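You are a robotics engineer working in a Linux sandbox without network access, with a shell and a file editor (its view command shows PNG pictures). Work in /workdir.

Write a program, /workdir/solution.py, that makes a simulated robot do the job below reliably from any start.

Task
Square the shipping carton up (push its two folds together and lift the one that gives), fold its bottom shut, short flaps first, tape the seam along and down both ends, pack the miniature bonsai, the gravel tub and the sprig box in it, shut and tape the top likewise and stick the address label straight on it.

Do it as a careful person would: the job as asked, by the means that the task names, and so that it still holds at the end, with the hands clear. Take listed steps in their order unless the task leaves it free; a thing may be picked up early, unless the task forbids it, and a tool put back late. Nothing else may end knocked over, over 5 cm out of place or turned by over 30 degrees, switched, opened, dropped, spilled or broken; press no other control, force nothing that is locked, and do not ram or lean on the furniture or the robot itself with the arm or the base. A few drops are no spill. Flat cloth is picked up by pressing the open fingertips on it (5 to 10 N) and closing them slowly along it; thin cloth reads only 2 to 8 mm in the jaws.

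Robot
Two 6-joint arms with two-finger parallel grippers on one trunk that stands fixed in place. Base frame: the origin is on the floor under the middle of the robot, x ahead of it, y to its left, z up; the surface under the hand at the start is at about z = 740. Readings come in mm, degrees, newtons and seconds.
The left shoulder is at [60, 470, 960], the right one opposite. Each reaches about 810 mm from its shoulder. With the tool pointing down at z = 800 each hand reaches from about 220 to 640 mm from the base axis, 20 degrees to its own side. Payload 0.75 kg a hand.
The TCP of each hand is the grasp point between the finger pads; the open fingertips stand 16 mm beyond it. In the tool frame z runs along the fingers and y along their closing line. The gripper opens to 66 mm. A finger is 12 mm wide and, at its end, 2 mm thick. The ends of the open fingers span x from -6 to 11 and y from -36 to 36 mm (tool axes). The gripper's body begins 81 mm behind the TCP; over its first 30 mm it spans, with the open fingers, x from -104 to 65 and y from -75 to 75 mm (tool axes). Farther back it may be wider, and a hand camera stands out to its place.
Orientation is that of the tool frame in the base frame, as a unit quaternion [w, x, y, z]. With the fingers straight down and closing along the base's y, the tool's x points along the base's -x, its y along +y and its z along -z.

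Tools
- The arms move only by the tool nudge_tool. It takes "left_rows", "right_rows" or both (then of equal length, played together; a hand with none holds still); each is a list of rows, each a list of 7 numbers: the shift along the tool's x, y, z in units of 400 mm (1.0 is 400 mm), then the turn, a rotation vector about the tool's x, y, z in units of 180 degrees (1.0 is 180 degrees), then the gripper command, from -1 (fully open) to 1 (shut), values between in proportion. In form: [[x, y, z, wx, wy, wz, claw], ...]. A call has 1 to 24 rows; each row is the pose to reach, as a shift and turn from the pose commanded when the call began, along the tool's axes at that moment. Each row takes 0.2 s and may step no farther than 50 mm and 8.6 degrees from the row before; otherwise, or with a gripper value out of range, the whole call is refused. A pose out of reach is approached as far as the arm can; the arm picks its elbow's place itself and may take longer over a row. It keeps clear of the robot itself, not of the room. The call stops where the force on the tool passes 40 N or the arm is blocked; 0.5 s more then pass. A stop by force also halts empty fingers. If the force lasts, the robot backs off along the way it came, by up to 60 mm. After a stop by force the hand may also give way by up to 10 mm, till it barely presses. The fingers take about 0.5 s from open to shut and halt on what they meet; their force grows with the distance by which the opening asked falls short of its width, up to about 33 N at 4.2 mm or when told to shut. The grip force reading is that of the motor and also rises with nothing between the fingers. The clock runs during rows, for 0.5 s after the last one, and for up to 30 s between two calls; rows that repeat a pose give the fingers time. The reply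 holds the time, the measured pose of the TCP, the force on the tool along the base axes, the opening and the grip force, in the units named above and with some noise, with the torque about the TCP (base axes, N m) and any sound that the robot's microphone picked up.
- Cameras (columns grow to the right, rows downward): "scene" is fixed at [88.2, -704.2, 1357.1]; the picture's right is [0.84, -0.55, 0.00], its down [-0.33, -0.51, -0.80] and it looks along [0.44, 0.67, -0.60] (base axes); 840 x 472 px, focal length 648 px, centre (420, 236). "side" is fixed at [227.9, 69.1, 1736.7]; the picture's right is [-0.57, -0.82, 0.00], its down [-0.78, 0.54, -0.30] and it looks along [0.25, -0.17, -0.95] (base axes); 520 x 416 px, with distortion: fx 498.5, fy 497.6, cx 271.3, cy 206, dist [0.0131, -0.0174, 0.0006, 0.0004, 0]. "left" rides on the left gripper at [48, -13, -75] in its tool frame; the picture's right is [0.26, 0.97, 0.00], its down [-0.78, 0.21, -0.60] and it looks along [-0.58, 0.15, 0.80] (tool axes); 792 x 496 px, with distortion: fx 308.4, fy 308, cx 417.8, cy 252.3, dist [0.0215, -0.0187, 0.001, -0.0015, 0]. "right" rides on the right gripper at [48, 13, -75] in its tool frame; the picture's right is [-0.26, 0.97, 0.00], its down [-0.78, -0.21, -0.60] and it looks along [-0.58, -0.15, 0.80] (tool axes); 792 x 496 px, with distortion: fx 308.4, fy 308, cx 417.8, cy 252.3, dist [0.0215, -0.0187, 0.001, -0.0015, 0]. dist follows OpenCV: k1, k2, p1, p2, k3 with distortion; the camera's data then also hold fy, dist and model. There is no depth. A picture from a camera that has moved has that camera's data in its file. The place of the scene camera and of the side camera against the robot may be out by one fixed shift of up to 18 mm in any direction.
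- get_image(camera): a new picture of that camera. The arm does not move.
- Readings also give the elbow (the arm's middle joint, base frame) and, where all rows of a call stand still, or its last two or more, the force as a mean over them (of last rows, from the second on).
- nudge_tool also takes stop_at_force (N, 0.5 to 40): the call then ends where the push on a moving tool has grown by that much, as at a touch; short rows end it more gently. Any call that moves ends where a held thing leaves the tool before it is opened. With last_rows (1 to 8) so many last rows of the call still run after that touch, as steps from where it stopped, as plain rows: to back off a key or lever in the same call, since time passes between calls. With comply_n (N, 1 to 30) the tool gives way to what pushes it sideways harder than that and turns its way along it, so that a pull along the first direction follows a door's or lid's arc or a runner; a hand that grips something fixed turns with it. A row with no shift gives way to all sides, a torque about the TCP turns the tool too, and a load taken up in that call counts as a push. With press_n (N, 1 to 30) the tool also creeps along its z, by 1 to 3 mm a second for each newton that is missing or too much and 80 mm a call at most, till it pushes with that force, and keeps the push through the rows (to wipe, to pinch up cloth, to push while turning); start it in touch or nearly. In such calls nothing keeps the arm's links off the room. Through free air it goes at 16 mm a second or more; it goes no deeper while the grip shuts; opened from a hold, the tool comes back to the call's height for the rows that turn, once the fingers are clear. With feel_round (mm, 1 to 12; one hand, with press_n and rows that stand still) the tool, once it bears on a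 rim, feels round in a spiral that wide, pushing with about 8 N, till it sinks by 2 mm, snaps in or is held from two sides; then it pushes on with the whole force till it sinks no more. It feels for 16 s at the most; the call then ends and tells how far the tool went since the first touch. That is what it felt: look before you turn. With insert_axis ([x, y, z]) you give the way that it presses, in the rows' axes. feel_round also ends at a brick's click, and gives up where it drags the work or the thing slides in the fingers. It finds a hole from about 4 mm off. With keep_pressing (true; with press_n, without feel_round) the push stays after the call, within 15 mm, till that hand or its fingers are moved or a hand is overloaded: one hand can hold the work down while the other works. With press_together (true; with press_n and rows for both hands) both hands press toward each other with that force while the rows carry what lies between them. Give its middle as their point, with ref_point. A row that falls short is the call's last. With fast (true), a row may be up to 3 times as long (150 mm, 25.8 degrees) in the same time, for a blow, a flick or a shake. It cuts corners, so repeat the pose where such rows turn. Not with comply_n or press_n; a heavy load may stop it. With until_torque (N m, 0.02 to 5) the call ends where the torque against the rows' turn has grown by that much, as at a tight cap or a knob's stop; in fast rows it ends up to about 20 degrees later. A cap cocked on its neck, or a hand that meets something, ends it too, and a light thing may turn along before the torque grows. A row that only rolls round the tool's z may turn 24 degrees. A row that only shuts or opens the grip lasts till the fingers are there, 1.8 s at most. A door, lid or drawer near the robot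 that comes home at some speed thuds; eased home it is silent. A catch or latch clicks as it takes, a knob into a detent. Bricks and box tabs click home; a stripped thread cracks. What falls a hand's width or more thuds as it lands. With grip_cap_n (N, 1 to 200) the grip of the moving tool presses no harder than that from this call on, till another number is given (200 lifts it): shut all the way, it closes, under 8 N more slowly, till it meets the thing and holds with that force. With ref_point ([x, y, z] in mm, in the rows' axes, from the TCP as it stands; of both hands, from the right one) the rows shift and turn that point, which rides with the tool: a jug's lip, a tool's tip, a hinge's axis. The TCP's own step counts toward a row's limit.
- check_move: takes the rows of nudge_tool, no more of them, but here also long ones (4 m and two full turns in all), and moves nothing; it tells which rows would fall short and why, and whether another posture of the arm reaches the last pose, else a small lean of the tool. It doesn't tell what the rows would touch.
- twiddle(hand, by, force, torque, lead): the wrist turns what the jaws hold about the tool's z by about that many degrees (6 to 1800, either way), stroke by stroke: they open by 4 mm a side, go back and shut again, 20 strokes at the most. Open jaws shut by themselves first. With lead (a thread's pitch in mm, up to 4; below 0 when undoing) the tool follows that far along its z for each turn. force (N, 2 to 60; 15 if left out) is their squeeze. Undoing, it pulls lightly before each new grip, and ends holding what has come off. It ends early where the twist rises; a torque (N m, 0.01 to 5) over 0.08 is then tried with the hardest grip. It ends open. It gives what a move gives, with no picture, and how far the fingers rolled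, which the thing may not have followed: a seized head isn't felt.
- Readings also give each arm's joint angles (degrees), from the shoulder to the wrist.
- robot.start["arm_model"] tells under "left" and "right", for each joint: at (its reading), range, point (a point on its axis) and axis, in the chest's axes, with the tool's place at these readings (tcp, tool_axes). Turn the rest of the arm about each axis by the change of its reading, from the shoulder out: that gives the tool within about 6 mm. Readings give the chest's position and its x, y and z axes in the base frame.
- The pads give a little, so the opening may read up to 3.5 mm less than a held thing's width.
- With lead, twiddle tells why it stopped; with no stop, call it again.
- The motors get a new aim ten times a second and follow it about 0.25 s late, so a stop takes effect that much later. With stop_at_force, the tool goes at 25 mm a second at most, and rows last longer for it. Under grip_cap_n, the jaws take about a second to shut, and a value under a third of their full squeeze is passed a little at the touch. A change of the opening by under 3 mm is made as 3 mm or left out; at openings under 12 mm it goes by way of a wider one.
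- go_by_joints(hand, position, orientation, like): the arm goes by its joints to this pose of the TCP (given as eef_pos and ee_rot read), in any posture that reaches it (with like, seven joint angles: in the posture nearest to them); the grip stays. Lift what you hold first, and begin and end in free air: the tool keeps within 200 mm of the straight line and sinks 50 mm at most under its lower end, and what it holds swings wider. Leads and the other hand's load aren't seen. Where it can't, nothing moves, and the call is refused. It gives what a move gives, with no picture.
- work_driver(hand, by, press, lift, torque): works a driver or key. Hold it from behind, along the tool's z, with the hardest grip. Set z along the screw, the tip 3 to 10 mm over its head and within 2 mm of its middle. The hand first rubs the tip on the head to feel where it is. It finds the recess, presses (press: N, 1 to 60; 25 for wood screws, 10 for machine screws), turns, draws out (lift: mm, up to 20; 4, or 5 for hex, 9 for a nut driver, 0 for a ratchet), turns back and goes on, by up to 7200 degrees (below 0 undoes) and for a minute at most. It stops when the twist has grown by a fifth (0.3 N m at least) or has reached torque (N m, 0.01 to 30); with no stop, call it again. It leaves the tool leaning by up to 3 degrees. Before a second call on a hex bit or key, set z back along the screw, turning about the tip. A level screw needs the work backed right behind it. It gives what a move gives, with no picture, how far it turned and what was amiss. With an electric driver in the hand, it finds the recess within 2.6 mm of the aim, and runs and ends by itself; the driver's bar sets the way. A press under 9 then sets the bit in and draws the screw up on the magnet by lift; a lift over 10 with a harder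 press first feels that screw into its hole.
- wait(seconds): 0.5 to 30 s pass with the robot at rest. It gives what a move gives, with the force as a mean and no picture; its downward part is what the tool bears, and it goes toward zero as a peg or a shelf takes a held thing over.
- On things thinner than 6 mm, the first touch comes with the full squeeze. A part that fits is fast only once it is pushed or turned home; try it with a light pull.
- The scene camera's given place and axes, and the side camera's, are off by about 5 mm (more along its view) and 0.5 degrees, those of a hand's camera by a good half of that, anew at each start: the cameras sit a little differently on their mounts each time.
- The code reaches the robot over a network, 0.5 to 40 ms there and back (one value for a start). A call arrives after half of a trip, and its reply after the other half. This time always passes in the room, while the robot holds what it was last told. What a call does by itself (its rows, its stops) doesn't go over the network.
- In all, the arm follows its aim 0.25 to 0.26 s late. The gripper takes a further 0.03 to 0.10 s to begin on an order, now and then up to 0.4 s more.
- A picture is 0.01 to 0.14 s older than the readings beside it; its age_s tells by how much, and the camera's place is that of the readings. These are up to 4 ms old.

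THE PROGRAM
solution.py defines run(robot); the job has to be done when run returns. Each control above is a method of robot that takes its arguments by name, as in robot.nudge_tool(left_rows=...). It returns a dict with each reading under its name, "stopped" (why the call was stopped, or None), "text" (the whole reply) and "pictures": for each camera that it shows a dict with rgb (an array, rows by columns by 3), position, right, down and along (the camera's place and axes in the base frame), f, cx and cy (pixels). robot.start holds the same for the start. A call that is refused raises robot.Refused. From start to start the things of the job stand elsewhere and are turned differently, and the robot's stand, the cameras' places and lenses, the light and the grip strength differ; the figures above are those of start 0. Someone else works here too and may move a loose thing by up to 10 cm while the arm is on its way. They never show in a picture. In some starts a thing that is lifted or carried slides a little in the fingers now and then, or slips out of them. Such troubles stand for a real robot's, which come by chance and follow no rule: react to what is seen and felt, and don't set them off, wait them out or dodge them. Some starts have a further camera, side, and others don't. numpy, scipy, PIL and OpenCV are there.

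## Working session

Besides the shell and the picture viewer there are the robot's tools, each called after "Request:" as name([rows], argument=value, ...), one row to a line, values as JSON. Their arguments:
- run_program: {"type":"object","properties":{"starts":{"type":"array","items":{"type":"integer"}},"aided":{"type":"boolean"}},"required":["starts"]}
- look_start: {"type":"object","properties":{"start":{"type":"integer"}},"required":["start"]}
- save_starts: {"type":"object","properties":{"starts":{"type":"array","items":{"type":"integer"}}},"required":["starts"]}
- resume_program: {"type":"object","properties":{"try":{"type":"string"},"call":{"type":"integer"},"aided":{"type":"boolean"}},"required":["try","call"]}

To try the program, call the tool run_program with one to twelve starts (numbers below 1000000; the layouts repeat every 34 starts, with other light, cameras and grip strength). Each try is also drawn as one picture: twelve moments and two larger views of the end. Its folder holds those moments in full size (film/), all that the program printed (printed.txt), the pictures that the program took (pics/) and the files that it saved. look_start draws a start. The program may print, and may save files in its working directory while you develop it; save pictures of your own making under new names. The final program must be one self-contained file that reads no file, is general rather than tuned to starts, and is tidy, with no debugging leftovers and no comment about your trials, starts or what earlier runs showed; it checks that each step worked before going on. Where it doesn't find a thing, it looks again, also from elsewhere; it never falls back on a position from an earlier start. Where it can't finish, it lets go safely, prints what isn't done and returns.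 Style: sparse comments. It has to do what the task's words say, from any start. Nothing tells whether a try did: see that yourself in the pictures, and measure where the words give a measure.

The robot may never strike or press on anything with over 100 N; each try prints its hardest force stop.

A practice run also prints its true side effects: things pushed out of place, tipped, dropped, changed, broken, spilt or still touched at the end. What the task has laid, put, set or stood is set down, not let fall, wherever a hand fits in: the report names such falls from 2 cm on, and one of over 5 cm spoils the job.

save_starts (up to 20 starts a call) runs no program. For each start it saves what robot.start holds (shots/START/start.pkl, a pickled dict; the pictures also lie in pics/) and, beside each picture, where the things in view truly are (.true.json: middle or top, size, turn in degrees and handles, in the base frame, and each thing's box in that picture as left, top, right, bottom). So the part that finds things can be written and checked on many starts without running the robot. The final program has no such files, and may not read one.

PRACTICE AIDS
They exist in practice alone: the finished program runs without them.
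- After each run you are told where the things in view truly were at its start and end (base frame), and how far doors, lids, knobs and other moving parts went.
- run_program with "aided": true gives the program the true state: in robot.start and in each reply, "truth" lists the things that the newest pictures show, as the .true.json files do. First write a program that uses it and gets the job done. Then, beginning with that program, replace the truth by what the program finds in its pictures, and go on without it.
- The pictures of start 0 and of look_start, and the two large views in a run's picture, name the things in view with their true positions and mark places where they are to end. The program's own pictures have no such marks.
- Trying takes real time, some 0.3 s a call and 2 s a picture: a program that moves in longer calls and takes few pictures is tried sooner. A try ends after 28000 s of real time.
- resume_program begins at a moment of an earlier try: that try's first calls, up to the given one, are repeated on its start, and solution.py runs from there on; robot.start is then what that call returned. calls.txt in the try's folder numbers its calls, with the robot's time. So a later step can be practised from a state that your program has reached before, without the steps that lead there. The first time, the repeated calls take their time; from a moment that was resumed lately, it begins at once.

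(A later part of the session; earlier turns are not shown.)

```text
Trouble in the step "tape the bottom": stopped in row 5 (right hand): the held thing left the tool; the commanded pose is now the measured one
Trouble in the step "pack the sprig box": the sprig box was missed
The carton is packed, taped and labelled.

start 290: the program ran to its end; ended at 1282 s after 1047 calls; force stops 0; side effects: none; picture: runs/141_start290/film.png
truly, at the start (base frame, mm): shipping carton middle [408.0, -123.0, 742.0], turned -68.0 degrees; miniature bonsai middle [354.0, 70.0, 783.0], turned -129.0 degrees; shipping carton inside top [362.0, -141.0, 818.0], turned -68.0 degrees; gravel tub middle [439.0, 98.0, 771.0], turned 11.0 degrees; sprig box middle [338.0, 218.0, 757.0], turned -15.0 degrees; address label middle [605.0, 147.0, 815.0], turned -89.0 degrees; shipping carton left bottom flap middle [312.0, -123.0, 748.0], turned to 0.0 degrees (shut 90.0, open 0.0); shipping carton front bottom flap middle [321.0, -157.0, 742.0], turned to 0.0 degrees (shut 90.0, open 0.0); shipping carton left wall middle [395.0, -90.0, 748.0], turned to 2.0 degrees (shut 90.0, open 0.0); shipping carton left top flap middle [479.0, -57.0, 748.0], turned to 0.0 degrees (shut 90.0, open 0.0); shipping carton back bottom flap middle [376.0, -297.0, 751.0], turned to 0.0 degrees (shut 90.0, open 0.0); shipping carton front top flap middle [495.0, -88.0, 742.0], turned to 0.0 degrees (shut 90.0, open 0.0); shipping carton back wall middle [464.0, -262.0, 751.0], turned to 178.0 degrees (shut 90.0, open 0.0); shipping carton right bottom flap middle [393.0, -328.0, 744.0], turned to -0.0 degrees (shut 90.0, open 0.0); shipping carton right wall middle [477.0,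 -295.0, 744.0], turned to 2.0 degrees (shut 90.0, open 0.0); shipping carton back top flap middle [551.0, -227.0, 751.0], turned to 0.0 degrees (shut 90.0, open 0.0)
truly, at the end (base frame, mm): miniature bonsai middle [383.0, -182.0, 788.0], turned 64.0 degrees; gravel tub middle [428.0, -231.0, 778.0], turned -175.0 degrees; sprig box middle [332.0, -126.0, 765.0], turned -50.0 degrees; address label middle [356.0, -187.0, 855.0], turned -139.0 degrees; shipping carton right top flap middle [422.0, -228.0, 849.0], turned to 90.0 degrees (shut 90.0, open 0.0); shipping carton back top flap middle [345.0, -199.0, 853.0], turned to 90.3 degrees (shut 90.0, open 0.0); shipping carton back wall middle [317.0, -224.0, 797.0], turned to 90.6 degrees (shut 90.0, open 0.0); shipping carton right wall middle [448.0, -257.0, 797.0], turned to 89.4 degrees (shut 90.0, open 0.0); shipping carton front top flap middle [402.0, -147.0, 853.0], turned to 90.2 degrees (shut 90.0, open 0.0); red tape gun middle [507.0, -479.0, 769.0], turned 12.0 degrees; shipping carton left top flap middle [325.0, -118.0, 849.0], turned to 90.0 degrees (shut 90.0, open 0.0); shipping carton back bottom flap middle [345.0, -199.0, 742.0], turned to 90.0 degrees (shut 90.0, open 0.0); shipping carton front bottom flap middle [402.0, -147.0, 742.0], turned to 90.0 degrees (shut 90.0, open 0.0); shipping carton left wall middle [300.0, -89.0, 797.0], turned to 89.4 degrees (shut 90.0, open 0.0); shipping carton left bottom flap middle [325.0, -118.0, 745.0], turned to 89.7 degrees (shut 90.0, open 0.0)
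truly, parts that move: shipping carton left bottom flap turns from 90 (shut) to 0 (open) degrees: 0 at the start, 0 to 140.9 on the way, 89.7 at the end; shipping carton front bottom flap turns from 90 (shut) to 0 (open) degrees: 0 at the start, -3.4 to 90.3 on the way, 90 at the end; shipping carton left wall turns from 90 (shut) to 0 (open) degrees: 2 at the start, 2 to 135 on the way, 89.4 at the end; shipping carton left top flap turns from 90 (shut) to 0 (open) degrees: 0 at the start, 0 to 141.1 on the way, 90 at the end; shipping carton back bottom flap turns from 90 (shut) to 0 (open) degrees: 0 at the start, -5.8 to 90.3 on the way, 90 at the end; shipping carton front top flap turns from 90 (shut) to 0 (open) degrees: 0 at the start, -44.5 to 90.3 on the way, 90.2 at the end; shipping carton back wall turns from 90 (shut) to 0 (open) degrees: 178 at the start, 45 to 178 on the way, 90.6 at the end; shipping carton right bottom flap turns from 90 (shut) to 0 (open) degrees: -0 at the start, -0.1 to 141.5 on the way, 89.7 at the end
The carton is packed, taped and labelled.

start 291: the program ran to its end; ended at 1342 s after 1091 calls; force stops 0; side effects: none; picture: runs/141_start291/film.png
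truly, at the start (base frame, mm): shipping carton middle [379.0, -149.0, 742.0], turned -91.0 degrees; miniature bonsai middle [410.0, 76.0, 783.0], turned 73.0 degrees; shipping carton inside top [330.0, -148.0, 818.0], turned -91.0 degrees; gravel tub middle [343.0, 211.0, 771.0], turned -37.0 degrees; sprig box middle [312.0, 47.0, 757.0], turned -175.0 degrees; address label middle [599.0, 128.0, 815.0], turned -83.0 degrees; shipping carton left bottom flap middle [290.0, -113.0, 748.0], turned to 0.0 degrees (shut 90.0, open 0.0); shipping carton front bottom flap middle [286.0, -148.0, 742.0], turned to 0.0 degrees (shut 90.0, open 0.0); shipping carton left wall middle [380.0, -114.0, 748.0], turned to 2.0 degrees (shut 90.0, open 0.0); shipping carton left top flap middle [470.0, -114.0, 748.0], turned to 0.0 degrees (shut 90.0, open 0.0); label feeder middle [625.0, 131.0, 777.0], turned -83.0 degrees; shipping carton back bottom flap middle [284.0, -298.0, 751.0], turned to 0.0 degrees (shut 90.0, open 0.0); shipping carton back wall middle [378.0, -299.0, 751.0], turned to 178.0 degrees (shut 90.0, open 0.0); shipping carton front top flap middle [473.0, -150.0, 742.0], turned to 0.0 degrees (shut 90.0, open 0.0); shipping carton right bottom flap middle [288.0, -333.0, 744.0], turned to -0.0 degrees (shut 90.0, open 0.0); shipping carton right wall middle [378.0, -334.0, 744.0], turned to 2.0 degrees (shut 90.0, open 0.0)
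truly, at the end (base frame, mm): shipping carton middle [435.0, -106.0, 797.0], turned -50.0 degrees; miniature bonsai middle [385.0, -164.0, 788.0], turned -102.0 degrees; shipping carton inside top [377.0, -156.0, 748.0], turned -50.0 degrees; sprig box middle [335.0, -111.0, 765.0], turned 129.0 degrees; address label middle [362.0, -167.0, 855.0], turned -140.0 degrees; shipping carton right top flap middle [425.0, -212.0, 849.0], turned to 90.0 degrees (shut 90.0, open 0.0); shipping carton back top flap middle [348.0, -182.0, 853.0], turned to 90.3 degrees (shut 90.0, open 0.0); red tape gun middle [444.0, -495.0, 769.0], turned 8.0 degrees; shipping carton back wall middle [319.0, -206.0, 797.0], turned to 90.5 degrees (shut 90.0, open 0.0); shipping carton right wall middle [449.0, -241.0, 797.0], turned to 89.5 degrees (shut 90.0, open 0.0); shipping carton front top flap middle [406.0, -131.0, 853.0], turned to 90.2 degrees (shut 90.0, open 0.0); shipping carton left top flap middle [329.0, -100.0, 849.0], turned to 90.0 degrees (shut 90.0, open 0.0); shipping carton back bottom flap middle [348.0, -182.0, 742.0], turned to 90.0 degrees (shut 90.0, open 0.0); shipping carton front bottom flap middle [406.0, -131.0, 742.0], turned to 90.0 degrees (shut 90.0, open 0.0); shipping carton left wall middle [304.0, -71.0, 797.0], turned to 89.5 degrees (shut 90.0, open 0.0); shipping carton left bottom flap middle [329.0, -100.0, 745.0], turned to 89.7 degrees (shut 90.0, open 0.0)
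truly, parts that move: shipping carton left bottom flap turns from 90 (shut) to 0 (open) degrees: 0 at the start, 0 to 141.5 on the way, 89.7 at the end; shipping carton front bottom flap turns from 90 (shut) to 0 (open) degrees: 0 at the start, -4.9 to 90.3 on the way, 90 at the end; shipping carton left wall turns from 90 (shut) to 0 (open) degrees: 2 at the start, 2 to 134.8 on the way, 89.5 at the end; shipping carton left top flap turns from 90 (shut) to 0 (open) degrees: 0 at the start, 0 to 141 on the way, 90 at the end; shipping carton back bottom flap turns from 90 (shut) to 0 (open) degrees: 0 at the start, -6 to 90.3 on the way, 90 at the end; shipping carton back wall turns from 90 (shut) to 0 (open) degrees: 178 at the start, 45.2 to 178 on the way, 90.5 at the end; shipping carton front top flap turns from 90 (shut) to 0 (open) degrees: 0 at the start, -45.9 to 90.3 on the way, 90.2 at the end; shipping carton right bottom flap turns from 90 (shut) to 0 (open) degrees: -0 at the start, -0.1 to 140.7 on the way, 89.7 at the end
Trouble in the step "tape the bottom": stopped in row 2 (left hand): the held thing left the tool; the commanded pose is now the measured one
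The carton is packed, taped and labelled.

start 292: the program ran to its end; ended at 1446 s after 1155 calls; force stops 0; side effects: none; picture: runs/141_start292/film.png
truly, at the start (base frame, mm): shipping carton middle [399.0, -115.0, 742.0], turned -92.0 degrees; miniature bonsai middle [368.0, 59.0, 783.0], turned 160.0 degrees; shipping carton inside top [349.0, -114.0, 818.0], turned -92.0 degrees; gravel tub middle [308.0, 211.0, 771.0], turned 143.0 degrees; sprig box middle [483.0, 254.0, 757.0], turned 20.0 degrees; address label middle [588.0, 173.0, 815.0], turned -88.0 degrees; shipping carton left bottom flap middle [310.0, -77.0, 748.0], turned to 0.0 degrees (shut 90.0, open 0.0); shipping carton front bottom flap middle [305.0, -112.0, 742.0], turned to 0.0 degrees (shut 90.0, open 0.0); shipping carton left wall middle [400.0, -80.0, 748.0], turned to 2.0 degrees (shut 90.0, open 0.0); shipping carton back bottom flap middle [301.0, -262.0, 751.0], turned to 0.0 degrees (shut 90.0, open 0.0); shipping carton back wall middle [394.0, -265.0, 751.0], turned to 178.0 degrees (shut 90.0, open 0.0); shipping carton left top flap middle [490.0, -83.0, 748.0], turned to 0.0 degrees (shut 90.0, open 0.0); shipping carton front top flap middle [493.0, -118.0, 742.0], turned to 0.0 degrees (shut 90.0, open 0.0); shipping carton back top flap middle [488.0, -268.0, 751.0], turned to 0.0 degrees (shut 90.0, open 0.0); leaflet middle [701.0, -170.0, 873.0], turned -94.0 degrees
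truly, at the end (base frame, mm): shipping carton middle [430.0, -117.0, 797.0], turned -48.0 degrees; miniature bonsai middle [382.0, -176.0, 788.0], turned -32.0 degrees; shipping carton inside top [373.0, -169.0, 748.0], turned -48.0 degrees; sprig box middle [328.0, -124.0, 765.0], turned -49.0 degrees; address label middle [352.0, -183.0, 855.0], turned -139.0 degrees; shipping carton right top flap middle [422.0, -224.0, 849.0], turned to 89.9 degrees (shut 90.0, open 0.0); shipping carton back top flap middle [345.0, -195.0, 853.0], turned to 90.2 degrees (shut 90.0, open 0.0); shipping carton back wall middle [317.0, -221.0, 797.0], turned to 90.5 degrees (shut 90.0, open 0.0); shipping carton right wall middle [448.0, -252.0, 797.0], turned to 89.5 degrees (shut 90.0, open 0.0); red tape gun middle [454.0, -549.0, 769.0], turned 18.0 degrees; shipping carton front top flap middle [402.0, -143.0, 853.0], turned to 90.3 degrees (shut 90.0, open 0.0); shipping carton left top flap middle [324.0, -114.0, 849.0], turned to 89.9 degrees (shut 90.0, open 0.0); shipping carton back bottom flap middle [345.0, -195.0, 742.0], turned to 90.0 degrees (shut 90.0, open 0.0); shipping carton front bottom flap middle [402.0, -143.0, 742.0], turned to 90.0 degrees (shut 90.0, open 0.0); shipping carton left wall middle [299.0, -86.0, 797.0], turned to 89.5 degrees (shut 90.0, open 0.0); shipping carton left bottom flap middle [324.0, -114.0, 745.0], turned to 89.7 degrees (shut 90.0, open 0.0)
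truly, parts that move: shipping carton left bottom flap turns from 90 (shut) to 0 (open) degrees: 0 at the start, 0 to 140.9 on the way, 89.7 at the end; shipping carton front bottom flap turns from 90 (shut) to 0 (open) degrees: 0 at the start, -2.2 to 90.3 on the way, 90 at the end; shipping carton left wall turns from 90 (shut) to 0 (open) degrees: 2 at the start, 2 to 134.2 on the way, 89.5 at the end; shipping carton back bottom flap turns from 90 (shut) to 0 (open) degrees: 0 at the start, -4.6 to 90.3 on the way, 90 at the end; shipping carton back wall turns from 90 (shut) to 0 (open) degrees: 178 at the start, 45.8 to 178 on the way, 90.5 at the end; shipping carton left top flap turns from 90 (shut) to 0 (open) degrees: 0 at the start, -7.5 to 140.7 on the way, 89.9 at the end; shipping carton front top flap turns from 90 (shut) to 0 (open) degrees: 0 at the start, -45.6 to 90.3 on the way, 90.3 at the end; shipping carton back top flap turns from 90 (shut) to 0 (open) degrees: 0 at the start, -44.3 to 90.3 on the way, 90.2 at the end
Trouble in the step "pack the sprig box": the fingers met something on their way to the sprig box
Trouble in the step "pack the bonsai": stopped in row 7 (left hand): the held thing left the tool; the commanded pose is now the measured one
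The carton is packed, taped and labelled.

start 293: the program ran to its end; ended at 1262 s after 1001 calls; force stops 0; side effects: none; picture: runs/141_start293/film.png
truly, at the start (base frame, mm): shipping carton middle [356.0, -76.0, 742.0], turned -74.0 degrees; miniature bonsai middle [344.0, 296.0, 783.0], turned 24.0 degrees; shipping carton inside top [308.0, -89.0, 818.0], turned -74.0 degrees; gravel tub middle [379.0, 194.0, 771.0], turned -120.0 degrees; sprig box middle [469.0, 278.0, 757.0], turned 100.0 degrees; address label middle [562.0, 233.0, 815.0], turned -82.0 degrees; shipping carton left bottom flap middle [260.0, -67.0, 748.0], turned to 0.0 degrees (shut 90.0, open 0.0); shipping carton left wall middle [347.0, -42.0, 748.0], turned to 2.0 degrees (shut 90.0, open 0.0); shipping carton front bottom flap middle [266.0, -101.0, 742.0], turned to 0.0 degrees (shut 90.0, open 0.0); shipping carton left top flap middle [433.0, -17.0, 748.0], turned to 0.0 degrees (shut 90.0, open 0.0); label feeder middle [588.0, 236.0, 777.0], turned -82.0 degrees; shipping carton front top flap middle [446.0, -50.0, 742.0], turned to 0.0 degrees (shut 90.0, open 0.0); shipping carton back bottom flap middle [307.0, -246.0, 751.0], turned to 0.0 degrees (shut 90.0, open 0.0); shipping carton back wall middle [397.0, -220.0, 751.0], turned to 178.0 degrees (shut 90.0, open 0.0); shipping carton back top flap middle [487.0, -194.0, 751.0], turned to 0.0 degrees (shut 90.0, open 0.0)
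truly, at the end (base frame, mm): shipping carton middle [437.0, -119.0, 797.0], turned -49.0 degrees; miniature bonsai middle [393.0, -179.0, 788.0], turned -161.0 degrees; shipping carton inside top [379.0, -169.0, 748.0], turned -49.0 degrees; sprig box middle [338.0, -126.0, 765.0], turned -51.0 degrees; address label middle [363.0, -184.0, 855.0], turned -139.0 degrees; shipping carton right top flap middle [427.0, -226.0, 849.0], turned to 89.9 degrees (shut 90.0, open 0.0); shipping carton back top flap middle [350.0, -195.0, 853.0], turned to 90.2 degrees (shut 90.0, open 0.0); red tape gun middle [436.0, -492.0, 769.0], turned 9.0 degrees; shipping carton back wall middle [321.0, -220.0, 797.0], turned to 90.5 degrees (shut 90.0, open 0.0); shipping carton right wall middle [452.0, -255.0, 797.0], turned to 89.5 degrees (shut 90.0, open 0.0); shipping carton front top flap middle [408.0, -144.0, 853.0], turned to 90.2 degrees (shut 90.0, open 0.0); shipping carton left top flap middle [331.0, -114.0, 849.0], turned to 89.9 degrees (shut 90.0, open 0.0); shipping carton back bottom flap middle [350.0, -195.0, 742.0], turned to 90.0 degrees (shut 90.0, open 0.0); shipping carton front bottom flap middle [408.0, -144.0, 742.0], turned to 90.0 degrees (shut 90.0, open 0.0); shipping carton left wall middle [306.0, -85.0, 797.0], turned to 89.5 degrees (shut 90.0, open 0.0); label feeder middle [588.0, 236.0, 777.0], turned -82.0 degrees
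truly, parts that move: shipping carton left bottom flap turns from 90 (shut) to 0 (open) degrees: 0 at the start, 0 to 140.7 on the way, 89.7 at the end; shipping carton left wall turns from 90 (shut) to 0 (open) degrees: 2 at the start, 2 to 134.3 on the way, 89.5 at the end; shipping carton front bottom flap turns from 90 (shut) to 0 (open) degrees: 0 at the start, -3.2 to 90.3 on the way, 90 at the end; shipping carton left top flap turns from 90 (shut) to 0 (open) degrees: 0 at the start, 0 to 140.8 on the way, 89.9 at the end; shipping carton front top flap turns from 90 (shut) to 0 (open) degrees: 0 at the start, -45.3 to 90.3 on the way, 90.2 at the end; shipping carton back bottom flap turns from 90 (shut) to 0 (open) degrees: 0 at the start, -6.2 to 90.3 on the way, 90 at the end; shipping carton back wall turns from 90 (shut) to 0 (open) degrees: 178 at the start, 45.7 to 178 on the way, 90.5 at the end; shipping carton back top flap turns from 90 (shut) to 0 (open) degrees: 0 at the start, -44.9 to 90.3 on the way, 90.2 at the end
The carton is packed, taped and labelled.
```

```bash
cd /workdir; cat src/i_tape.py; ls runs/141_start283 runs/141_start283/pics | head -30; tail -40 runs/141_start283/calls.txt | cut -c1-200
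```

```text
#: Taping
ROLLER=np.array([144,-50,0.])
GUN_GRIP=np.array([-42,-17,2,46,0,0.])
GUN_BALLS=np.array([(-130,-17,0,20),(-90,-17,0,20),(41,10,0,62),(100,-20,0,35),(140,-40,0,32)],float)
GUN_FLEX=4.9
ON_TOP=Carton.TOP+12
ON_END=125.5
def tool_on_gun(grip):
    """The tool's pose in the gun's axes, from the grip's position, pitch, roll and yaw."""
    return grip[:3],rz(grip[5])@rx(grip[4])@orient(0,grip[3],180)
def gun_at(pose,grip): (p,R),(q,Q)=pose,tool_on_gun(grip); return p-R@Q.T@q,R@Q.T
def gun_pose(carton,grip,u,z,swing,v=0.):
    """The tool's pose with the roller at a point and the gun swung about the roller's axis."""
    ahead,side=carton.d*cos(swing)-UP*sin(swing),carton.d*sin(swing)+UP*cos(swing); G=np.stack([ahead,side,cross(ahead,side)],1); p,R=tool_on_gun(grip)
    return carton.at(u,v,z)+G@(p-ROLLER),G@R
def stroke_path(carton,grip): return [gun_pose(carton,grip,*key) for key in((150,92,118),(142,12,141),(103,ON_TOP,124),(-10,ON_TOP,90),(-104,ON_TOP,54),(-134,ON_TOP+5,33),(-126,10,32))]
def stroke_move(pitch): return Move('right',lambda carton,_:stroke_path(carton,np.r_[GUN_GRIP[:3],pitch,0,0]),skip=('tape gun',))
STROKE_MOVES=[stroke_move(33),stroke_move(48)]
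def gun_grasp(place,style,up=0.):
    p,R=tool_on_gun(np.array([-42,-17,2,*style,0]))
    return spot(place,29+up)+rz(place[2])@p,rz(place[2])@R
def gun_move(place):
    styles=sorted(product(range(45,86,5),(0,-6,6,-12,12,-18,18)),key=lambda style:2*abs(style[0]-51)+abs(style[1]))
    return Move('right',lambda _,style:[gun_grasp(place,style,up) for up in(80,0,150)],styles,50,GUNS,3)
def gun_style(rig,place): return gun_move(place).best(rig,rig.carton,2)[1]
def close_on_handle(rig,pose,force=200):
    rig.move('right',*above(pose,35)); rig.settle('right'); rig.move('right',*pose,step=12); rig.settle('right'); rig.grip(['right'],0,5+4*(force<30),force); DBG('opening',rig['right'].opening)
    if not 10<rig['right'].opening<30: rig.grip(['right'],50); raise Trouble('the tape gun was missed')
def hold_gun(rig,grip):
    p,R=tool_on_gun(grip); rig.gun=grip; rig['right'].hold('tape gun',np.c_[(GUN_BALLS[:,:3]-p)@R,GUN_BALLS[:,3]])
def see_grip(rig):
    """Sees how the gun sits in the fingers, which give under its weight and under a push."""
    pose=rig['right'].pose; parts=[(kind,prism-UP*29) for kind,prism in THINGS['tape gun'].parts]; view,=rig.look('right'); view.balls=view.balls[:0]
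    grip,share,_=fit([view],lambda grip:placed(parts,*gun_at(pose,grip)),rig.gun*[1,1,1,1,0,1],(3,2,2,8,.3,4),(60,40,20,10,5,4),4.)
    if share<.35: raise Trouble('the tape gun does not sit in the hand')
    hold_gun(rig,grip)
def take_gun(rig):
    place,style=close_in(rig,'right','tape gun',lambda place:gun_style(rig,place),lambda place,style:gun_move(place).path(None,style),50); DBG('gun',place,style,TRUE('tape gun'))
    close_on_handle(rig,gun_grasp(place,style)); hold_gun(rig,np.r_[GUN_GRIP[:3],style[0]-6,0,0]); del rig.things['tape gun']
    if rig.gun_home is None or 'tape gun' not in rig.astray and norm((place-rig.gun_home)[:2])>35: rig.gun_home=place
    rig.astray.add('tape gun'); rig['right'].exert(UP*3); rig.move('right',*gun_grasp(place,style,90),step=12); see_grip(rig); DBG('grip',rig.gun); rig.move('right',*gun_grasp(place,style,150),step=15)
def put_gun(rig):
    """Lays the tape gun down where it was taken from, unless it lies there."""
    right=rig['right']; place=rig.gun_home
    if 'tape gun' not in rig.astray: return
    if not right.held: take_gun(rig)
    style=gun_style(rig,place); rig.travel('right',gun_grasp(place,style,150),None,[gun_grasp(place,style)]); right.exert(UP*3); rig.move('right',*gun_grasp(place,style,30),step=15); rig.settle('right')
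    right.exert(); rig.move('right',*gun_grasp(place,style,-2),step=8); right.hold(None); rig.grip(['right'],46); note(rig,'tape gun',place); rig.move('right',*gun_grasp(place,style,80))
    if not locate(rig,rig.look('right','scene'),'tape gun',place): find(rig,'tape gun',('right',))
    off=rig.places['tape gun']-place; DBG('gun back',off,TRUE('tape gun'))
    if norm(off[:2])>28 or abs(off[2])>15: raise Trouble('the tape gun is not back in its place')
    rig.astray.remove('tape gun')
def handle_pose(name,place,x,style): return spot(place,28)+rz(place[2])@[x,17 if name=='overturned gun' else -17,0],orient(place[2],*style)
def skimming(poses): return [above(poses[0],80),*poses,above(poses[-1],80)]
def slide_move(name,place,way):
    shares=np.linspace(0,1,int(max(norm(way[:2])/15,abs(way[2])/6))+2)
    return Move('right',lambda _,style:skimming([handle_pose(name,place+way*t,-68,style) for t in shares]),list(product((90,75,105,62,118),(180,0))),50,GUNS,99)
def tow_move(name,place,way):
    """Fingertips pressed on the roll draw the gun along, or pull it over if it stands on edge."""
    start=spot(place,58)+rz(place[2])@[37,5,0]; gap=50
    if name in ON_EDGE: start=spot(place,54)+rz(place[2])@THINGS[name].parts[1][1].mean((0,1))+unit(way)*10; gap=14
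    head=bearing(start-shoulder('right')); shares=np.linspace(0,1,int(norm(way)/10)+2)
    return Move('right',lambda _,style:skimming([(*by_tip(start+way*t,orient(head,*style)),gap) for t in shares]),list(product((70,55,85,40),(0,180))),50,GUNS,99)
def press_on_roll(rig,pose):
    rig.move('right',*above(pose,12)); rig.settle('right'); rig['right'].exert(-UP*7); rig.move('right',*pose,step=5)
def roll_move(place):
    """Raises the handle's end until the gun hangs in line with the fingers, rolls it half round and lowers it."""
    def path(_,style):
        pitch,roll,way=style; p,R=handle_pose('overturned gun',place,-128,(pitch,roll))
        arc=[p+272*(level(place[2])*(1-cos(angle))+UP*sin(angle)) for angle in np.linspace(0,pitch,16)]
        return skimming([*((point,R) for point in arc),*((arc[-1]+UP*12,R@rz(way*turn)) for turn in range(0,181,12)),*((point,R@rz(180)) for point in arc[::-1])])
    return Move('right',path,list(product((62,70,55),(180,0),(1,-1))),50,GUNS,99)
def workable(rig,name,place):
    """Whether a gun lying there can be rolled over or, if it is the right way up, be taken for taping."""
    rating,style=(gun_move if name=='tape gun' else roll_move)(place).best(rig,rig.carton,2)
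    return rating>0 and(name!='tape gun' or style[0]<=55)
def righting(rig,name,place):
    """The next thing to do with a fallen gun: lay it flat, roll it over, or bring it nearer to a better place. Returns the path, the way to take hold and the goal."""
    if name=='overturned gun' and workable(rig,name,place): move=roll_move(place); return move.path(None,move.best(rig,rig.carton,2)[1]),partial(close_on_handle,force=14),place
    outline=corners(THINGS[name].parts)[::3]; x,y,head=rig.gun_home
    def room(way): return min(block_gap(thing,outline@rz((place+way)[2]).T+spot(place+way)).min() for other,thing in rig.things.items() if other not in GUNS)
    whole=[np.r_[goal[:2]-place[:2],wrap(goal[2]-place[2])] for goal in map(np.array,product((min(x,510),470),(y,-545),(head,30,-30))) if workable(rig,name,goal)]
    whole+=[way-[0,0,360*np.sign(way[2])] for way in whole]+[way*[1,1,.5] for way in whole]
    turning=[way*share for share in(1,.6,.3) for way in whole]; straight=[way*[1,1,0] for way in turning if norm(way[:2])>20]
    if name in ON_EDGE: turning,straight=[],sorted((level(place[2]+side)*80 for side in(-90,90)),key=lambda way:norm((place+way-rig.gun_home)[:2]))+straight
    for way,mover,take_hold in[*((way,slide_move,close_on_handle) for way in turning),*((way,tow_move,press_on_roll) for way in straight)]:
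        if min(room(way*t) for t in np.linspace(0,1,12))<min(5,room(0*way)-3): continue
        move=mover(name,place,way); rating,style=move.best(rig,rig.carton,2)
        if rating>-1: return move.path(None,style),take_hold,place+way
    raise Trouble('the fallen tape gun is out of reach')
def right_gun(rig):
    """Gets a gun that has fallen to where it can be taken, and the right way up."""
    for _ in range(9):
        name=known_as(rig,'tape gun')
        if name=='tape gun' and workable(rig,name,rig.places[name]): return
        place,_=close_in(rig,'right',name,lambda place:righting(rig,name,place),lambda place,planned:planned[0],50); path,take_hold,goal=righting(rig,name,place); DBG('right gun',name,place,goal)
        go(rig,'right',path,50); take_hold(rig,path[1]); del rig.things[name]; rig.places['tape gun']=goal
        rig.play({'right':path[2:-1]}); rig['right'].exert(); rig.grip(['right'],50); rig.move('right',*path[-1]); find(rig,'tape gun',('right',))
    raise Trouble('the tape gun does not lie where it can be taken')
class Stroke:
    """Leads the gun's roller through keys: u, z, the gun's swing, and the push along u and z."""
    def __init__(self,rig,key): self.rig,self.key=rig,key; self.trim=self.torque=self.seen_under=np.zeros(3); rig.heard=''
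    @property
    def rips(self): return self.rig.heard.count('rip')
    @property
    def flex(self): return spin((self.torque-self.seen_under)*GUN_FLEX)
    @property
    def roller(self):
        carton=self.rig.carton; p,R=self.rig['right'].pose; centre,axes=gun_at((p,self.flex.T@R),self.rig.gun)
        return (centre+axes@ROLLER-carton.mid)@rz(carton.head)
    def look(self):
        see_grip(self.rig); self.seen_under=self.torque; DBG(self.key,'rol',self.roller,'grip',self.rig.gun,'trim',self.trim,'rips',self.rips,'snap'*('snap' in self.rig.heard))
    def through(self,*keys,step=7.):
        rig=self.rig; carton,right=rig.carton,rig['right']; keys=np.array([self.key,*keys],float); self.key=keys[-1]; steps=np.abs(np.diff(keys,axis=0))
        rows=np.r_[0,np.cumsum(np.max([norm(steps[:,:2],axis=1)/step,steps[:,2]/4,norm(steps[:,3:],axis=1)/4.1],0)+1e-6)]; marks=np.linspace(0,rows[-1],int(rows[-1])+2)[1:]
        for u,z,swing,along,upward in zip(*(np.interp(marks,rows,column) for column in keys.T)):
            p,R=gun_pose(carton,rig.gun,u,z,swing); force=carton.d*along+UP*upward; self.torque=cross(carton.at(u,0,z)-p,force)/1000; free=[along==0,True,upward==0]
            right.exert(force+UP*3,self.torque); rig.play({'right':[(p+rz(carton.head)@(self.trim*free),self.flex@R)]})
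            self.trim=np.clip(self.trim+.4*([u,0,z]-self.roller),-8,8)*free
            if norm(right.miss)>26: raise Trouble('the tape gun is stuck')
    def land(self,way,target,outward,normal):
        """The strip must go on right behind an edge, so the roller is set down there with care. Tells whether it did."""
        before=self.rips; swing=way[-1][2]; outward,normal=np.array(outward),np.array(normal)
        for inward in(0,6):
            point=target-outward*inward; self.through(*way,(*(point+normal*9),swing,0,0)); self.look(); self.through((*(point+normal*3),swing,0,0))
            for out,push in((0,2),(0,4),(0,6),(0,8),(3,8),(6,8),(9,8)):
                self.through((*(point+outward*out),swing,*-normal*push)); self.look()
                if (self.roller[::2]-point)@normal<-13: break
                if self.rips>before: return True
        return False
def steady(rig,down,along):
    left=rig['left']; left.exert(rig.carton.d*along-UP*down); rig.play({'left':[left.aim]})
def tape_first_end(rig,stroke):
    """The roller also feels whether the carton has given way."""
    steady(rig,12,3); stroke.look(); stroke.through((ON_END,12,141,0,0),(ON_END,12,141,-8,0)); stroke.look(); stroke.through((ON_END,44,131,-8,0),step=5); stroke.look()
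    slid=ON_END-stroke.roller[0]; stroke.through((128,54,129,0,0)); steady(rig,9,0)
    if slid>7: x,y,_=rig.carton.at(3-slid,0,0); expect(rig,rig.carton.but(x=x,y=y))
    return stroke.rips>=2
def tape_seam(rig,stroke):
    """Half way along, the left hand makes room and only steadies the carton."""
    before=stroke.rips; carton,left=rig.carton,rig['left']
    if not stroke.land([(133,ON_TOP+10,124,0,0)],(99,ON_TOP),(1,0),(0,1)): return False
    stroke.through((88,ON_TOP,121,0,-8),step=4); stroke.look(); stroke.through((-10,ON_TOP,91,0,-8),step=5)
    if stroke.rips<before+5: return False
    left.exert(); rig.shift('left',UP*14,step=8); rig.move('left',*press_pose(carton,*ASIDE,15),40,20); rig.move('left',*press_pose(carton,*ASIDE,2)); rig.settle('left')
    left.exert(-UP*10); rig.move('left',*press_pose(carton,*ASIDE))
    for u,swing in((-70,67),(-91,58),(-100,55)): stroke.look(); stroke.through((u,ON_TOP,swing,0,-8),step=5)
    stroke.through((-103,ON_TOP+3,38,0,0)); return stroke.rips>=before+11
def tape_last_end(rig,stroke):
    """Tipping the gun at the bottom brings its blade to the tape."""
    before=stroke.rips; steady(rig,14 if rig.carton.closed_below else 18,-3)
    if not stroke.land([(-134,ON_TOP+5,33,0,0)],(-ON_END,44),(0,1),(-1,0)): return False
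    stroke.through((-ON_END,32,32,8,0),step=4); stroke.look(); stroke.through((-ON_END,12,32,8,0),step=5); stroke.look(); laid=stroke.rips>=before+2 and 'snap' not in rig.heard
    stroke.through((-ON_END,12,56,7,0)); stroke.look(); stroke.through((-142,20,55,0,0),step=30); return laid
def lay_tape(rig):
    """One strip: up the right end, along the seam and down the left end."""
    carton,left,right=rig.carton,rig['left'],rig['right']; stroke=Stroke(rig,(142,12,141,0,0))
    rig.travel('right',gun_pose(carton,rig.gun,150,92,118),None,stroke_path(carton,rig.gun)); right.exert(UP*3); stroke.look()
    rig.move('right',*gun_pose(carton,rig.gun,142,12,141),step=20); rig.settle('right',most=3)
    try:
        if not(tape_first_end(rig,stroke) and tape_seam(rig,stroke) and tape_last_end(rig,stroke)): raise Trouble('the tape did not take')
    finally:
        u,_,swing=stroke.key[:3]
        if right.held:
            right.exert(UP*3)
            for key in((u+8*np.sign(u),ON_TOP+50,max(swing,60)),(150,ON_TOP+110,110)): rig.play({'right':right.toward(*gun_pose(carton,rig.gun,*key))})
        rig.withdraw(left=UP*70-left.aim[1][:,2]*30); left.hold(None)
    if track(rig,('left',),('front','back')).front<80: raise Trouble('the tape does not hold the flaps')
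runs/141_start283:
calls.txt
film
film.png
pics
printed.txt
solution.py

runs/141_start283/pics:
000_left.json
000_left.png
000_right.json
000_right.png
000_scene.json
000_scene.png
000_side.json
000_side.png
001_scene.json
001_scene.png
002_left.json
002_left.png
003_right.json
003_right.png
009_scene.json
009_scene.png
011_right.json
011_right.png
015_left.json
015_left.png
018_left.json
525 644.4 s get_image
526 647.2 s nudge_tool
527 647.3 s get_image
528 650.1 s nudge_tool
529 651.5 s nudge_tool
530 652.7 s nudge_tool
531 653.4 s nudge_tool
532 654.3 s nudge_tool
533 654.4 s get_image
534 657.2 s nudge_tool
535 657.2 s get_image
536 660.0 s nudge_tool
537 661.4 s nudge_tool
538 662.5 s nudge_tool
539 663.2 s nudge_tool
540 664.1 s nudge_tool
541 664.2 s get_image
542 667.0 s nudge_tool
543 667.0 s get_image
544 669.8 s nudge_tool
545 671.2 s nudge_tool
546 672.3 s nudge_tool
547 673.0 s nudge_tool
548 674.0 s nudge_tool
549 674.0 s get_image
550 676.9 s nudge_tool
551 676.9 s get_image
552 679.7 s nudge_tool
553 681.1 s nudge_tool
554 682.2 s nudge_tool
555 682.9 s nudge_tool
556 683.9 s nudge_tool
557 683.9 s get_image
558 686.7 s nudge_tool
559 686.7 s get_image
560 689.5 s nudge_tool
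561 690.9 s nudge_tool
562 692.0 s nudge_tool
563 692.8 s nudge_tool
564 693.7 s nudge_tool
```

View /workdir/runs/141_start283/film.png

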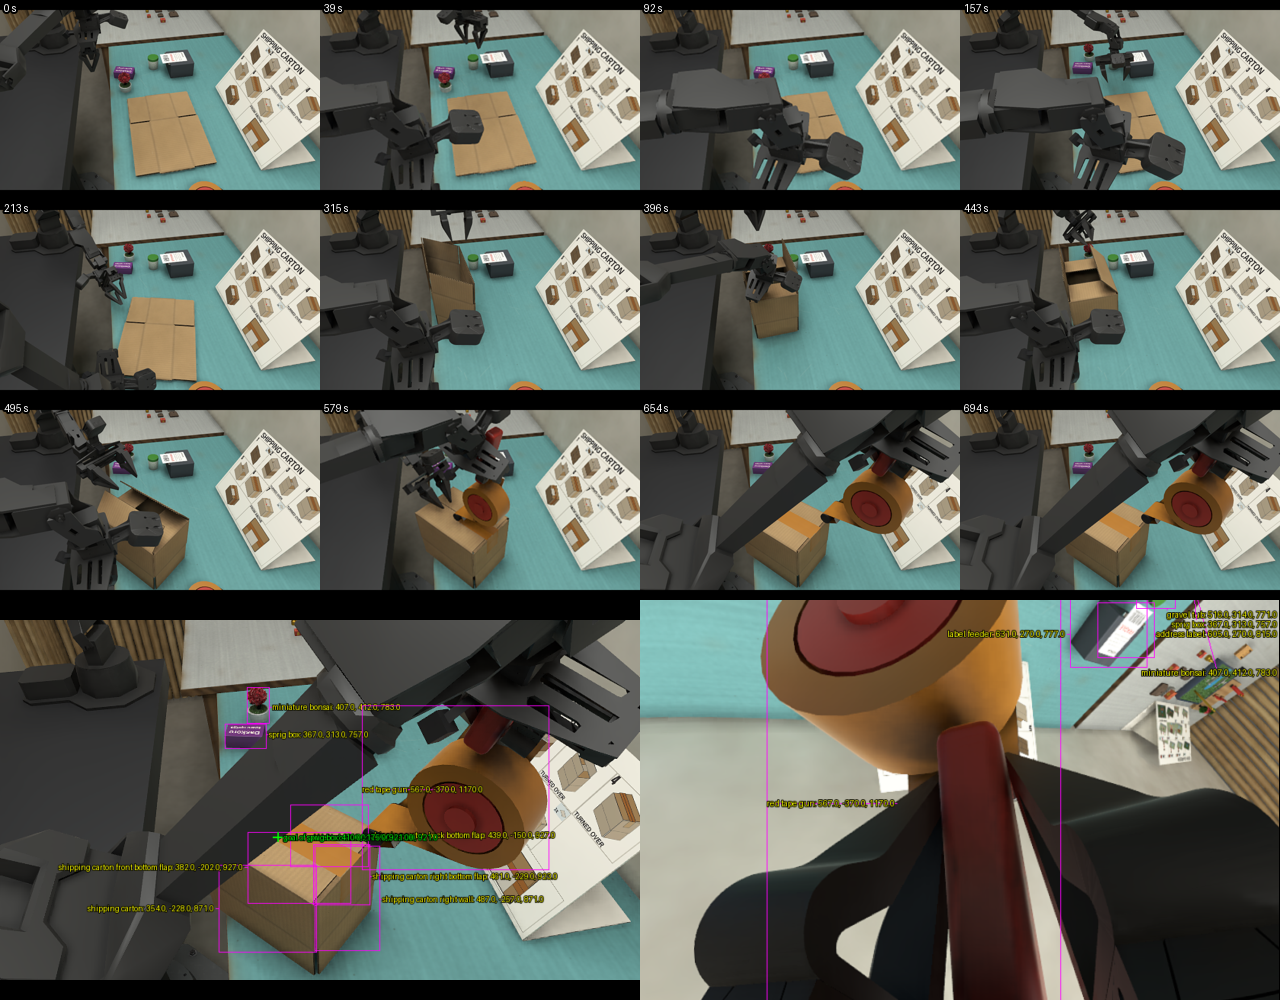

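```bash
cd /workdir; cat src/a_kin.py | cut -c1-240; ls runs/141_start283/pics | tail -42 | grep json | tr '\n' ' '; cat runs/141_start283/pics/$(ls runs/141_start283/pics | grep right.json | tail -1); sed -n 505,526p runs/141_start283/calls.txt | tr '\n' ';'; cat bd
```

```text
"""Builds, packs, tapes and labels a shipping carton with two arms. Millimetres, degrees and newtons throughout."""
import re
from contextlib import suppress
from copy import copy
from functools import partial
from itertools import product, takewhile

import cv2
import numpy as np
from scipy.spatial.transform import Rotation

HANDS=('left','right')
SIDE={'left':-1,'right':1}
OTHER={'left':'right','right':'left'}
TABLE=740.
UP=np.array([0,0,1.])
Q_LOW=np.array([-175,-104,2,-175,-105,-175.])
Q_HIGH=np.array([175,70,155,175,126,175.])
STIFFNESS=np.array([72,160,136,100,60,20.])
FLANGE_TO_TOOL=np.array([[0,0,1.],[0,1,0],[-1,0,0]])
WRIST=199.6
TIP=16.
norm=np.linalg.norm

class Trouble(Exception):
    """A step did not go as planned."""

#: Geometry and kinematics
def sin(deg): return np.sin(np.radians(deg))
def cos(deg): return np.cos(np.radians(deg))
def rx(deg): c,s=cos(deg),sin(deg); return np.array([[1,0,0],[0,c,-s],[0,s,c]])
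def ry(deg): c,s=cos(deg),sin(deg); return np.array([[c,0,s],[0,1,0],[-s,0,c]])
def rz(deg): c,s=cos(deg),sin(deg); return np.array([[c,-s,0],[s,c,0],[0,0,1]])
def spin(vector): return Rotation.from_rotvec(vector,degrees=True).as_matrix()
def spin_of(R): return Rotation.from_matrix(R).as_rotvec(degrees=True)
def wrap(deg,period=360): return (deg+period/2)%period-period/2
def unit(v): return np.asarray(v,float)/norm(v,axis=-1,keepdims=True)
def level(head): return np.array([cos(head),sin(head),0.])
def bearing(v): return np.degrees(np.arctan2(v[1],v[0]))
def cross(a,b): return a[...,[1,2,0]]*b[...,[2,0,1]]-a[...,[2,0,1]]*b[...,[1,2,0]]
def frame(z,y):
    z=unit(z); y=unit(y-z*(y@z))
    return np.stack([cross(y,z),y,z],1)
def orient(head,down,roll=0.):
    """Tool orientation; at roll 0 the fingers close level and the camera is underneath."""
    return rz(head)@ry(down)@FLANGE_TO_TOOL@rz(roll)
def by_tip(point,R): return point-R[:,2]*TIP,R
def shoulder(hand): return np.array([60,-470.*SIDE[hand],960])
def chain(hand,q):
    """TCP, tool axes, and a point on and the direction of each joint axis."""
    s=SIDE[hand]; base=shoulder(hand); waist=rz(s*q[0]); upper=waist@ry(q[1]); fore=upper@ry(q[2]-90)
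    elbow=base+upper@[60,0,300]; wrist=elbow+fore[:,0]*300; flange=fore@rx(s*q[3])@ry(q[4])
    axes=np.array([s*UP,upper[:,1],upper[:,1],s*fore[:,0],flange[:,1],s*flange[:,0]])
    return wrist+flange[:,0]*WRIST,flange@rx(s*q[5])@FLANGE_TO_TOOL,np.array([base,base,elbow,wrist,wrist,wrist]),axes
def fk(hand,q): return chain(hand,q)[:2]
def mounted(hand,error,p,R): M=spin(error[3:]); return shoulder(hand)+M@(p-shoulder(hand))+error[:3],M@R
def chains(hand,Q):
    """Elbows, wrists, TCPs and tool axes of many postures at once."""
    s=SIDE[hand]
    def about(axis,deg): return Rotation.from_rotvec(deg[:,None]*np.eye(3)[axis],degrees=True).as_matrix()
    upper=about(2,s*Q[:,0])@about(1,Q[:,1]); fore=upper@about(1,Q[:,2]-90)
    elbow=shoulder(hand)+upper@[60,0,300]; wrist=elbow+fore[...,0]*300
    flange=fore@about(0,s*Q[:,3])@about(1,Q[:,4])@about(0,s*Q[:,5])
    return elbow,wrist,wrist+flange[...,0]*WRIST,flange@FLANGE_TO_TOOL
def ik(hand,p,R,near=None):
    s=SIDE[hand]; wrist=p-R[:,2]*WRIST-shoulder(hand); r=np.hypot(*wrist[:2]); span=norm(wrist); upper=np.hypot(60,300)
    if not 60<span<upper+299: return None
    lean=np.arctan2(r,wrist[2])-np.arccos((upper**2+span**2-300**2)/(2*upper*span))
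    pitch=np.degrees(np.arctan2(upper*np.cos(lean)-wrist[2],r-upper*np.sin(lean)))
    q2=np.degrees(lean-np.arctan2(60,300)); M=(rz(bearing(wrist))@ry(pitch)).T@R@FLANGE_TO_TOOL.T
    hand_angles=np.degrees([s*np.arctan2(M[1,0],-M[2,0]),np.arccos(np.clip(M[0,0],-1,1)),s*np.arctan2(M[0,1],M[0,2])])
    q=np.array([s*bearing(wrist),q2,pitch-q2+90,*hand_angles])
    if near is None: return q
    options=np.array([q,flipped(q)]); options[:,3::2]=near[3::2]+wrap(options[:,3::2]-near[3::2])
    return options[np.abs(options-near).sum(1).argmin()]
def flipped(q): return np.array([*q[:3],wrap(q[3]+180),-q[4],wrap(q[5]+180)])
def jacobian(hand,q):
    p,_,points,axes=chain(hand,q)
    return np.vstack([cross(axes,p-points).T/1000,axes.T])
def slack(hand,q):
    """How far each joint sags under the arm's weight, and how far friction makes it trail."""
    p,_,points,axes=chain(hand,q); base,elbow,wrist=points[1:4]; load=np.zeros(6)
    for mass,centre,n in((.8,base+.68*(elbow-base),2),(.75,elbow+.6*(wrist-elbow),3),(.95,(wrist+p)/2,6)):
        load[:n]+=(cross(centre-points[:n],-UP*mass*.00981)*axes[:n]).sum(1)
    return load*[0,.135,.15,.3,.15,0],np.array([.21,.2+.05*abs(load[1]),.42,.1,.1,.22])
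def hand_balls(hand,gap):
    """Spheres (x, y, z, radius) that cover the gripper, in tool axes."""
    fingers=[(0,s*(gap/2+y),z,r) for s in(-1,1) for y,z,r in((1,12,6),(4,0,11),(8,-18,17),(12,-40,24),(12,-62,26))]
    rail=[(x,y,-85,18) for x in(-17,17) for y in(-60,-30,0,30,60)]+[(-15,y,-113,16) for y in(-60,60)]
    body=[(-5,0,-115,42),(0,0,-160,42),(0,0,-200,45),(-90,0,-113,35),(-55,0,-110,25),(50,13*SIDE[hand],-85,25)]
    return np.array(fingers+rail+body,float)
def arm_balls(hand,Q,gap,load=()):
    elbow,wrist,p,R=chains(hand,np.atleast_2d(Q)); balls=np.vstack([hand_balls(hand,gap),*load]); t=np.linspace(0,.85,5)[:,None]
    centres=[p[:,None]+balls[:,:3]@R.transpose(0,2,1),elbow[:,None]+(wrist-elbow)[:,None]*t,shoulder(hand)+(elbow-shoulder(hand))[:,None]*t[2:]]
    return np.concatenate(centres,1),np.r_[balls[:,3],[40]*5,[50]*3]
def spare(hand,Q,margin=0.):
    """Least room to the joint limits, the wrist's singularity, full stretch and the robot's trunk."""
    Q=np.atleast_2d(Q); centres,radii=arm_balls(hand,Q,66); stretch=norm(chains(hand,Q)[1]-shoulder(hand),axis=1).max()
    trunk=(np.maximum(centres[...,0]-174,centres[...,2]-846)-radii).min()+3-margin
    lean=np.abs(Q[:,4:5])*np.c_[cos(Q[:,3]),sin(Q[:,3])]; bend=norm(np.linspace(lean,np.vstack([lean[1:],lean[-1]]),6),axis=-1)
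    return min((Q-Q_LOW).min(),(Q_HIGH-Q).min(),bend.min()-10,(592-stretch)*.7,trunk)
def postures(hand,path,margin=0.):
    """The better of the two wrist branches along a path of poses: its spare room and joint angles."""
    Q=[ik(hand,p,R) for p,R,*_ in path]
    if any(q is None for q in Q): return -99,None
    Q=np.unwrap(Q,period=360,axis=0); other=(Q-Q[0])*[1,1,1,1,-1,1]+flipped(Q[0])
    return max(((spare(hand,x,margin),x) for x in(Q,other)),key=lambda option:min(option[0],20)+3*(option[1][0,4]>0))
def block(origin,head,*spans):
    """An obstacle made of boxes, each given by its least and greatest corner."""
    low,high=np.array(spans,float).transpose(1,0,2)
    return np.array(origin,float),rz(head),(low+high)/2,(high-low)/2
def block_gap(thing,points):
    origin,R,centres,halves=thing; beyond=np.abs(((points-origin)@R)[...,None,:]-centres)-halves
    return (norm(np.maximum(beyond,0),axis=-1)+np.minimum(beyond.max(-1),0)).min(-1)
482_right.json 496_right.json 502_right.json 521_right.json 524_right.json 529_right.json 535_right.json 543_right.json 549_scene.json 550_left.json 551_right.json 556_scene.json 558_left.json 564_scene.json 566_left.json 572_scene.json 574_left.json 580_scene.json 582_left.json 588_scene.json 590_left.json {"position": [495.8, -412.5, 1257.1], "right": [-0.3654, 0.8366, 0.4081], "down": [0.5049, -0.1902, 0.842], "along": [0.782, 0.5137, -0.3529], "f": 308.4, "cx": 417.8, "cy": 252.3, "fy": 308.0, "dist": [0.0215, -0.0187, 0.001, -0.0015, 0], "model": "radial", "age_s": 0.033}505 623.8 s nudge_tool;506 624.5 s nudge_tool;507 625.2 s nudge_tool;508 626.0 s nudge_tool;509 626.7 s nudge_tool;510 627.5 s nudge_tool;511 628.2 s nudge_tool;512 628.3 s get_image;513 629.1 s nudge_tool;514 629.8 s nudge_tool;515 630.9 s nudge_tool;516 634.2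 s nudge_tool;517 635.9 s nudge_tool;518 635.9 s get_image;519 636.0 s get_image;520 636.1 s get_image;521 638.7 s nudge_tool;522 639.8 s nudge_tool;523 640.7 s nudge_tool;524 644.4 s nudge_tool;525 644.4 s get_image;526 647.2 s nudge_tool;#!/usr/bin/env python3
# bd [last step] [run first-step]   builds the dev solution
import sys,glob,pickle,base64,os
os.chdir('/workdir'); a=sys.argv[1:]; last=int(a[0]) if a else 99; st=''; off=first=0
if len(a)>1:
    d=sorted(glob.glob(f'runs/{a[1]}*'))[0]; first=int(a[2]); off,raw=pickle.load(open(d+'/state.pkl','rb'))[first]; st=base64.b64encode(raw).decode(); off=int(a[3]) if a[3:] else off; print('resume',os.path.basename(d),'call',off)
src=''.join(open(x).read() for x in sorted(glob.glob('src/[a-y]_*.py')))+f'\nSTATE={st!r}; OFFSET={off}; FIRST={first}; LAST={last}; FORCE={a[4] if a[4:] else None!r}\n'+open('dev/hook.py').read()
compile(src,'solution.py','exec'); open('solution.py','w').write(src)
```

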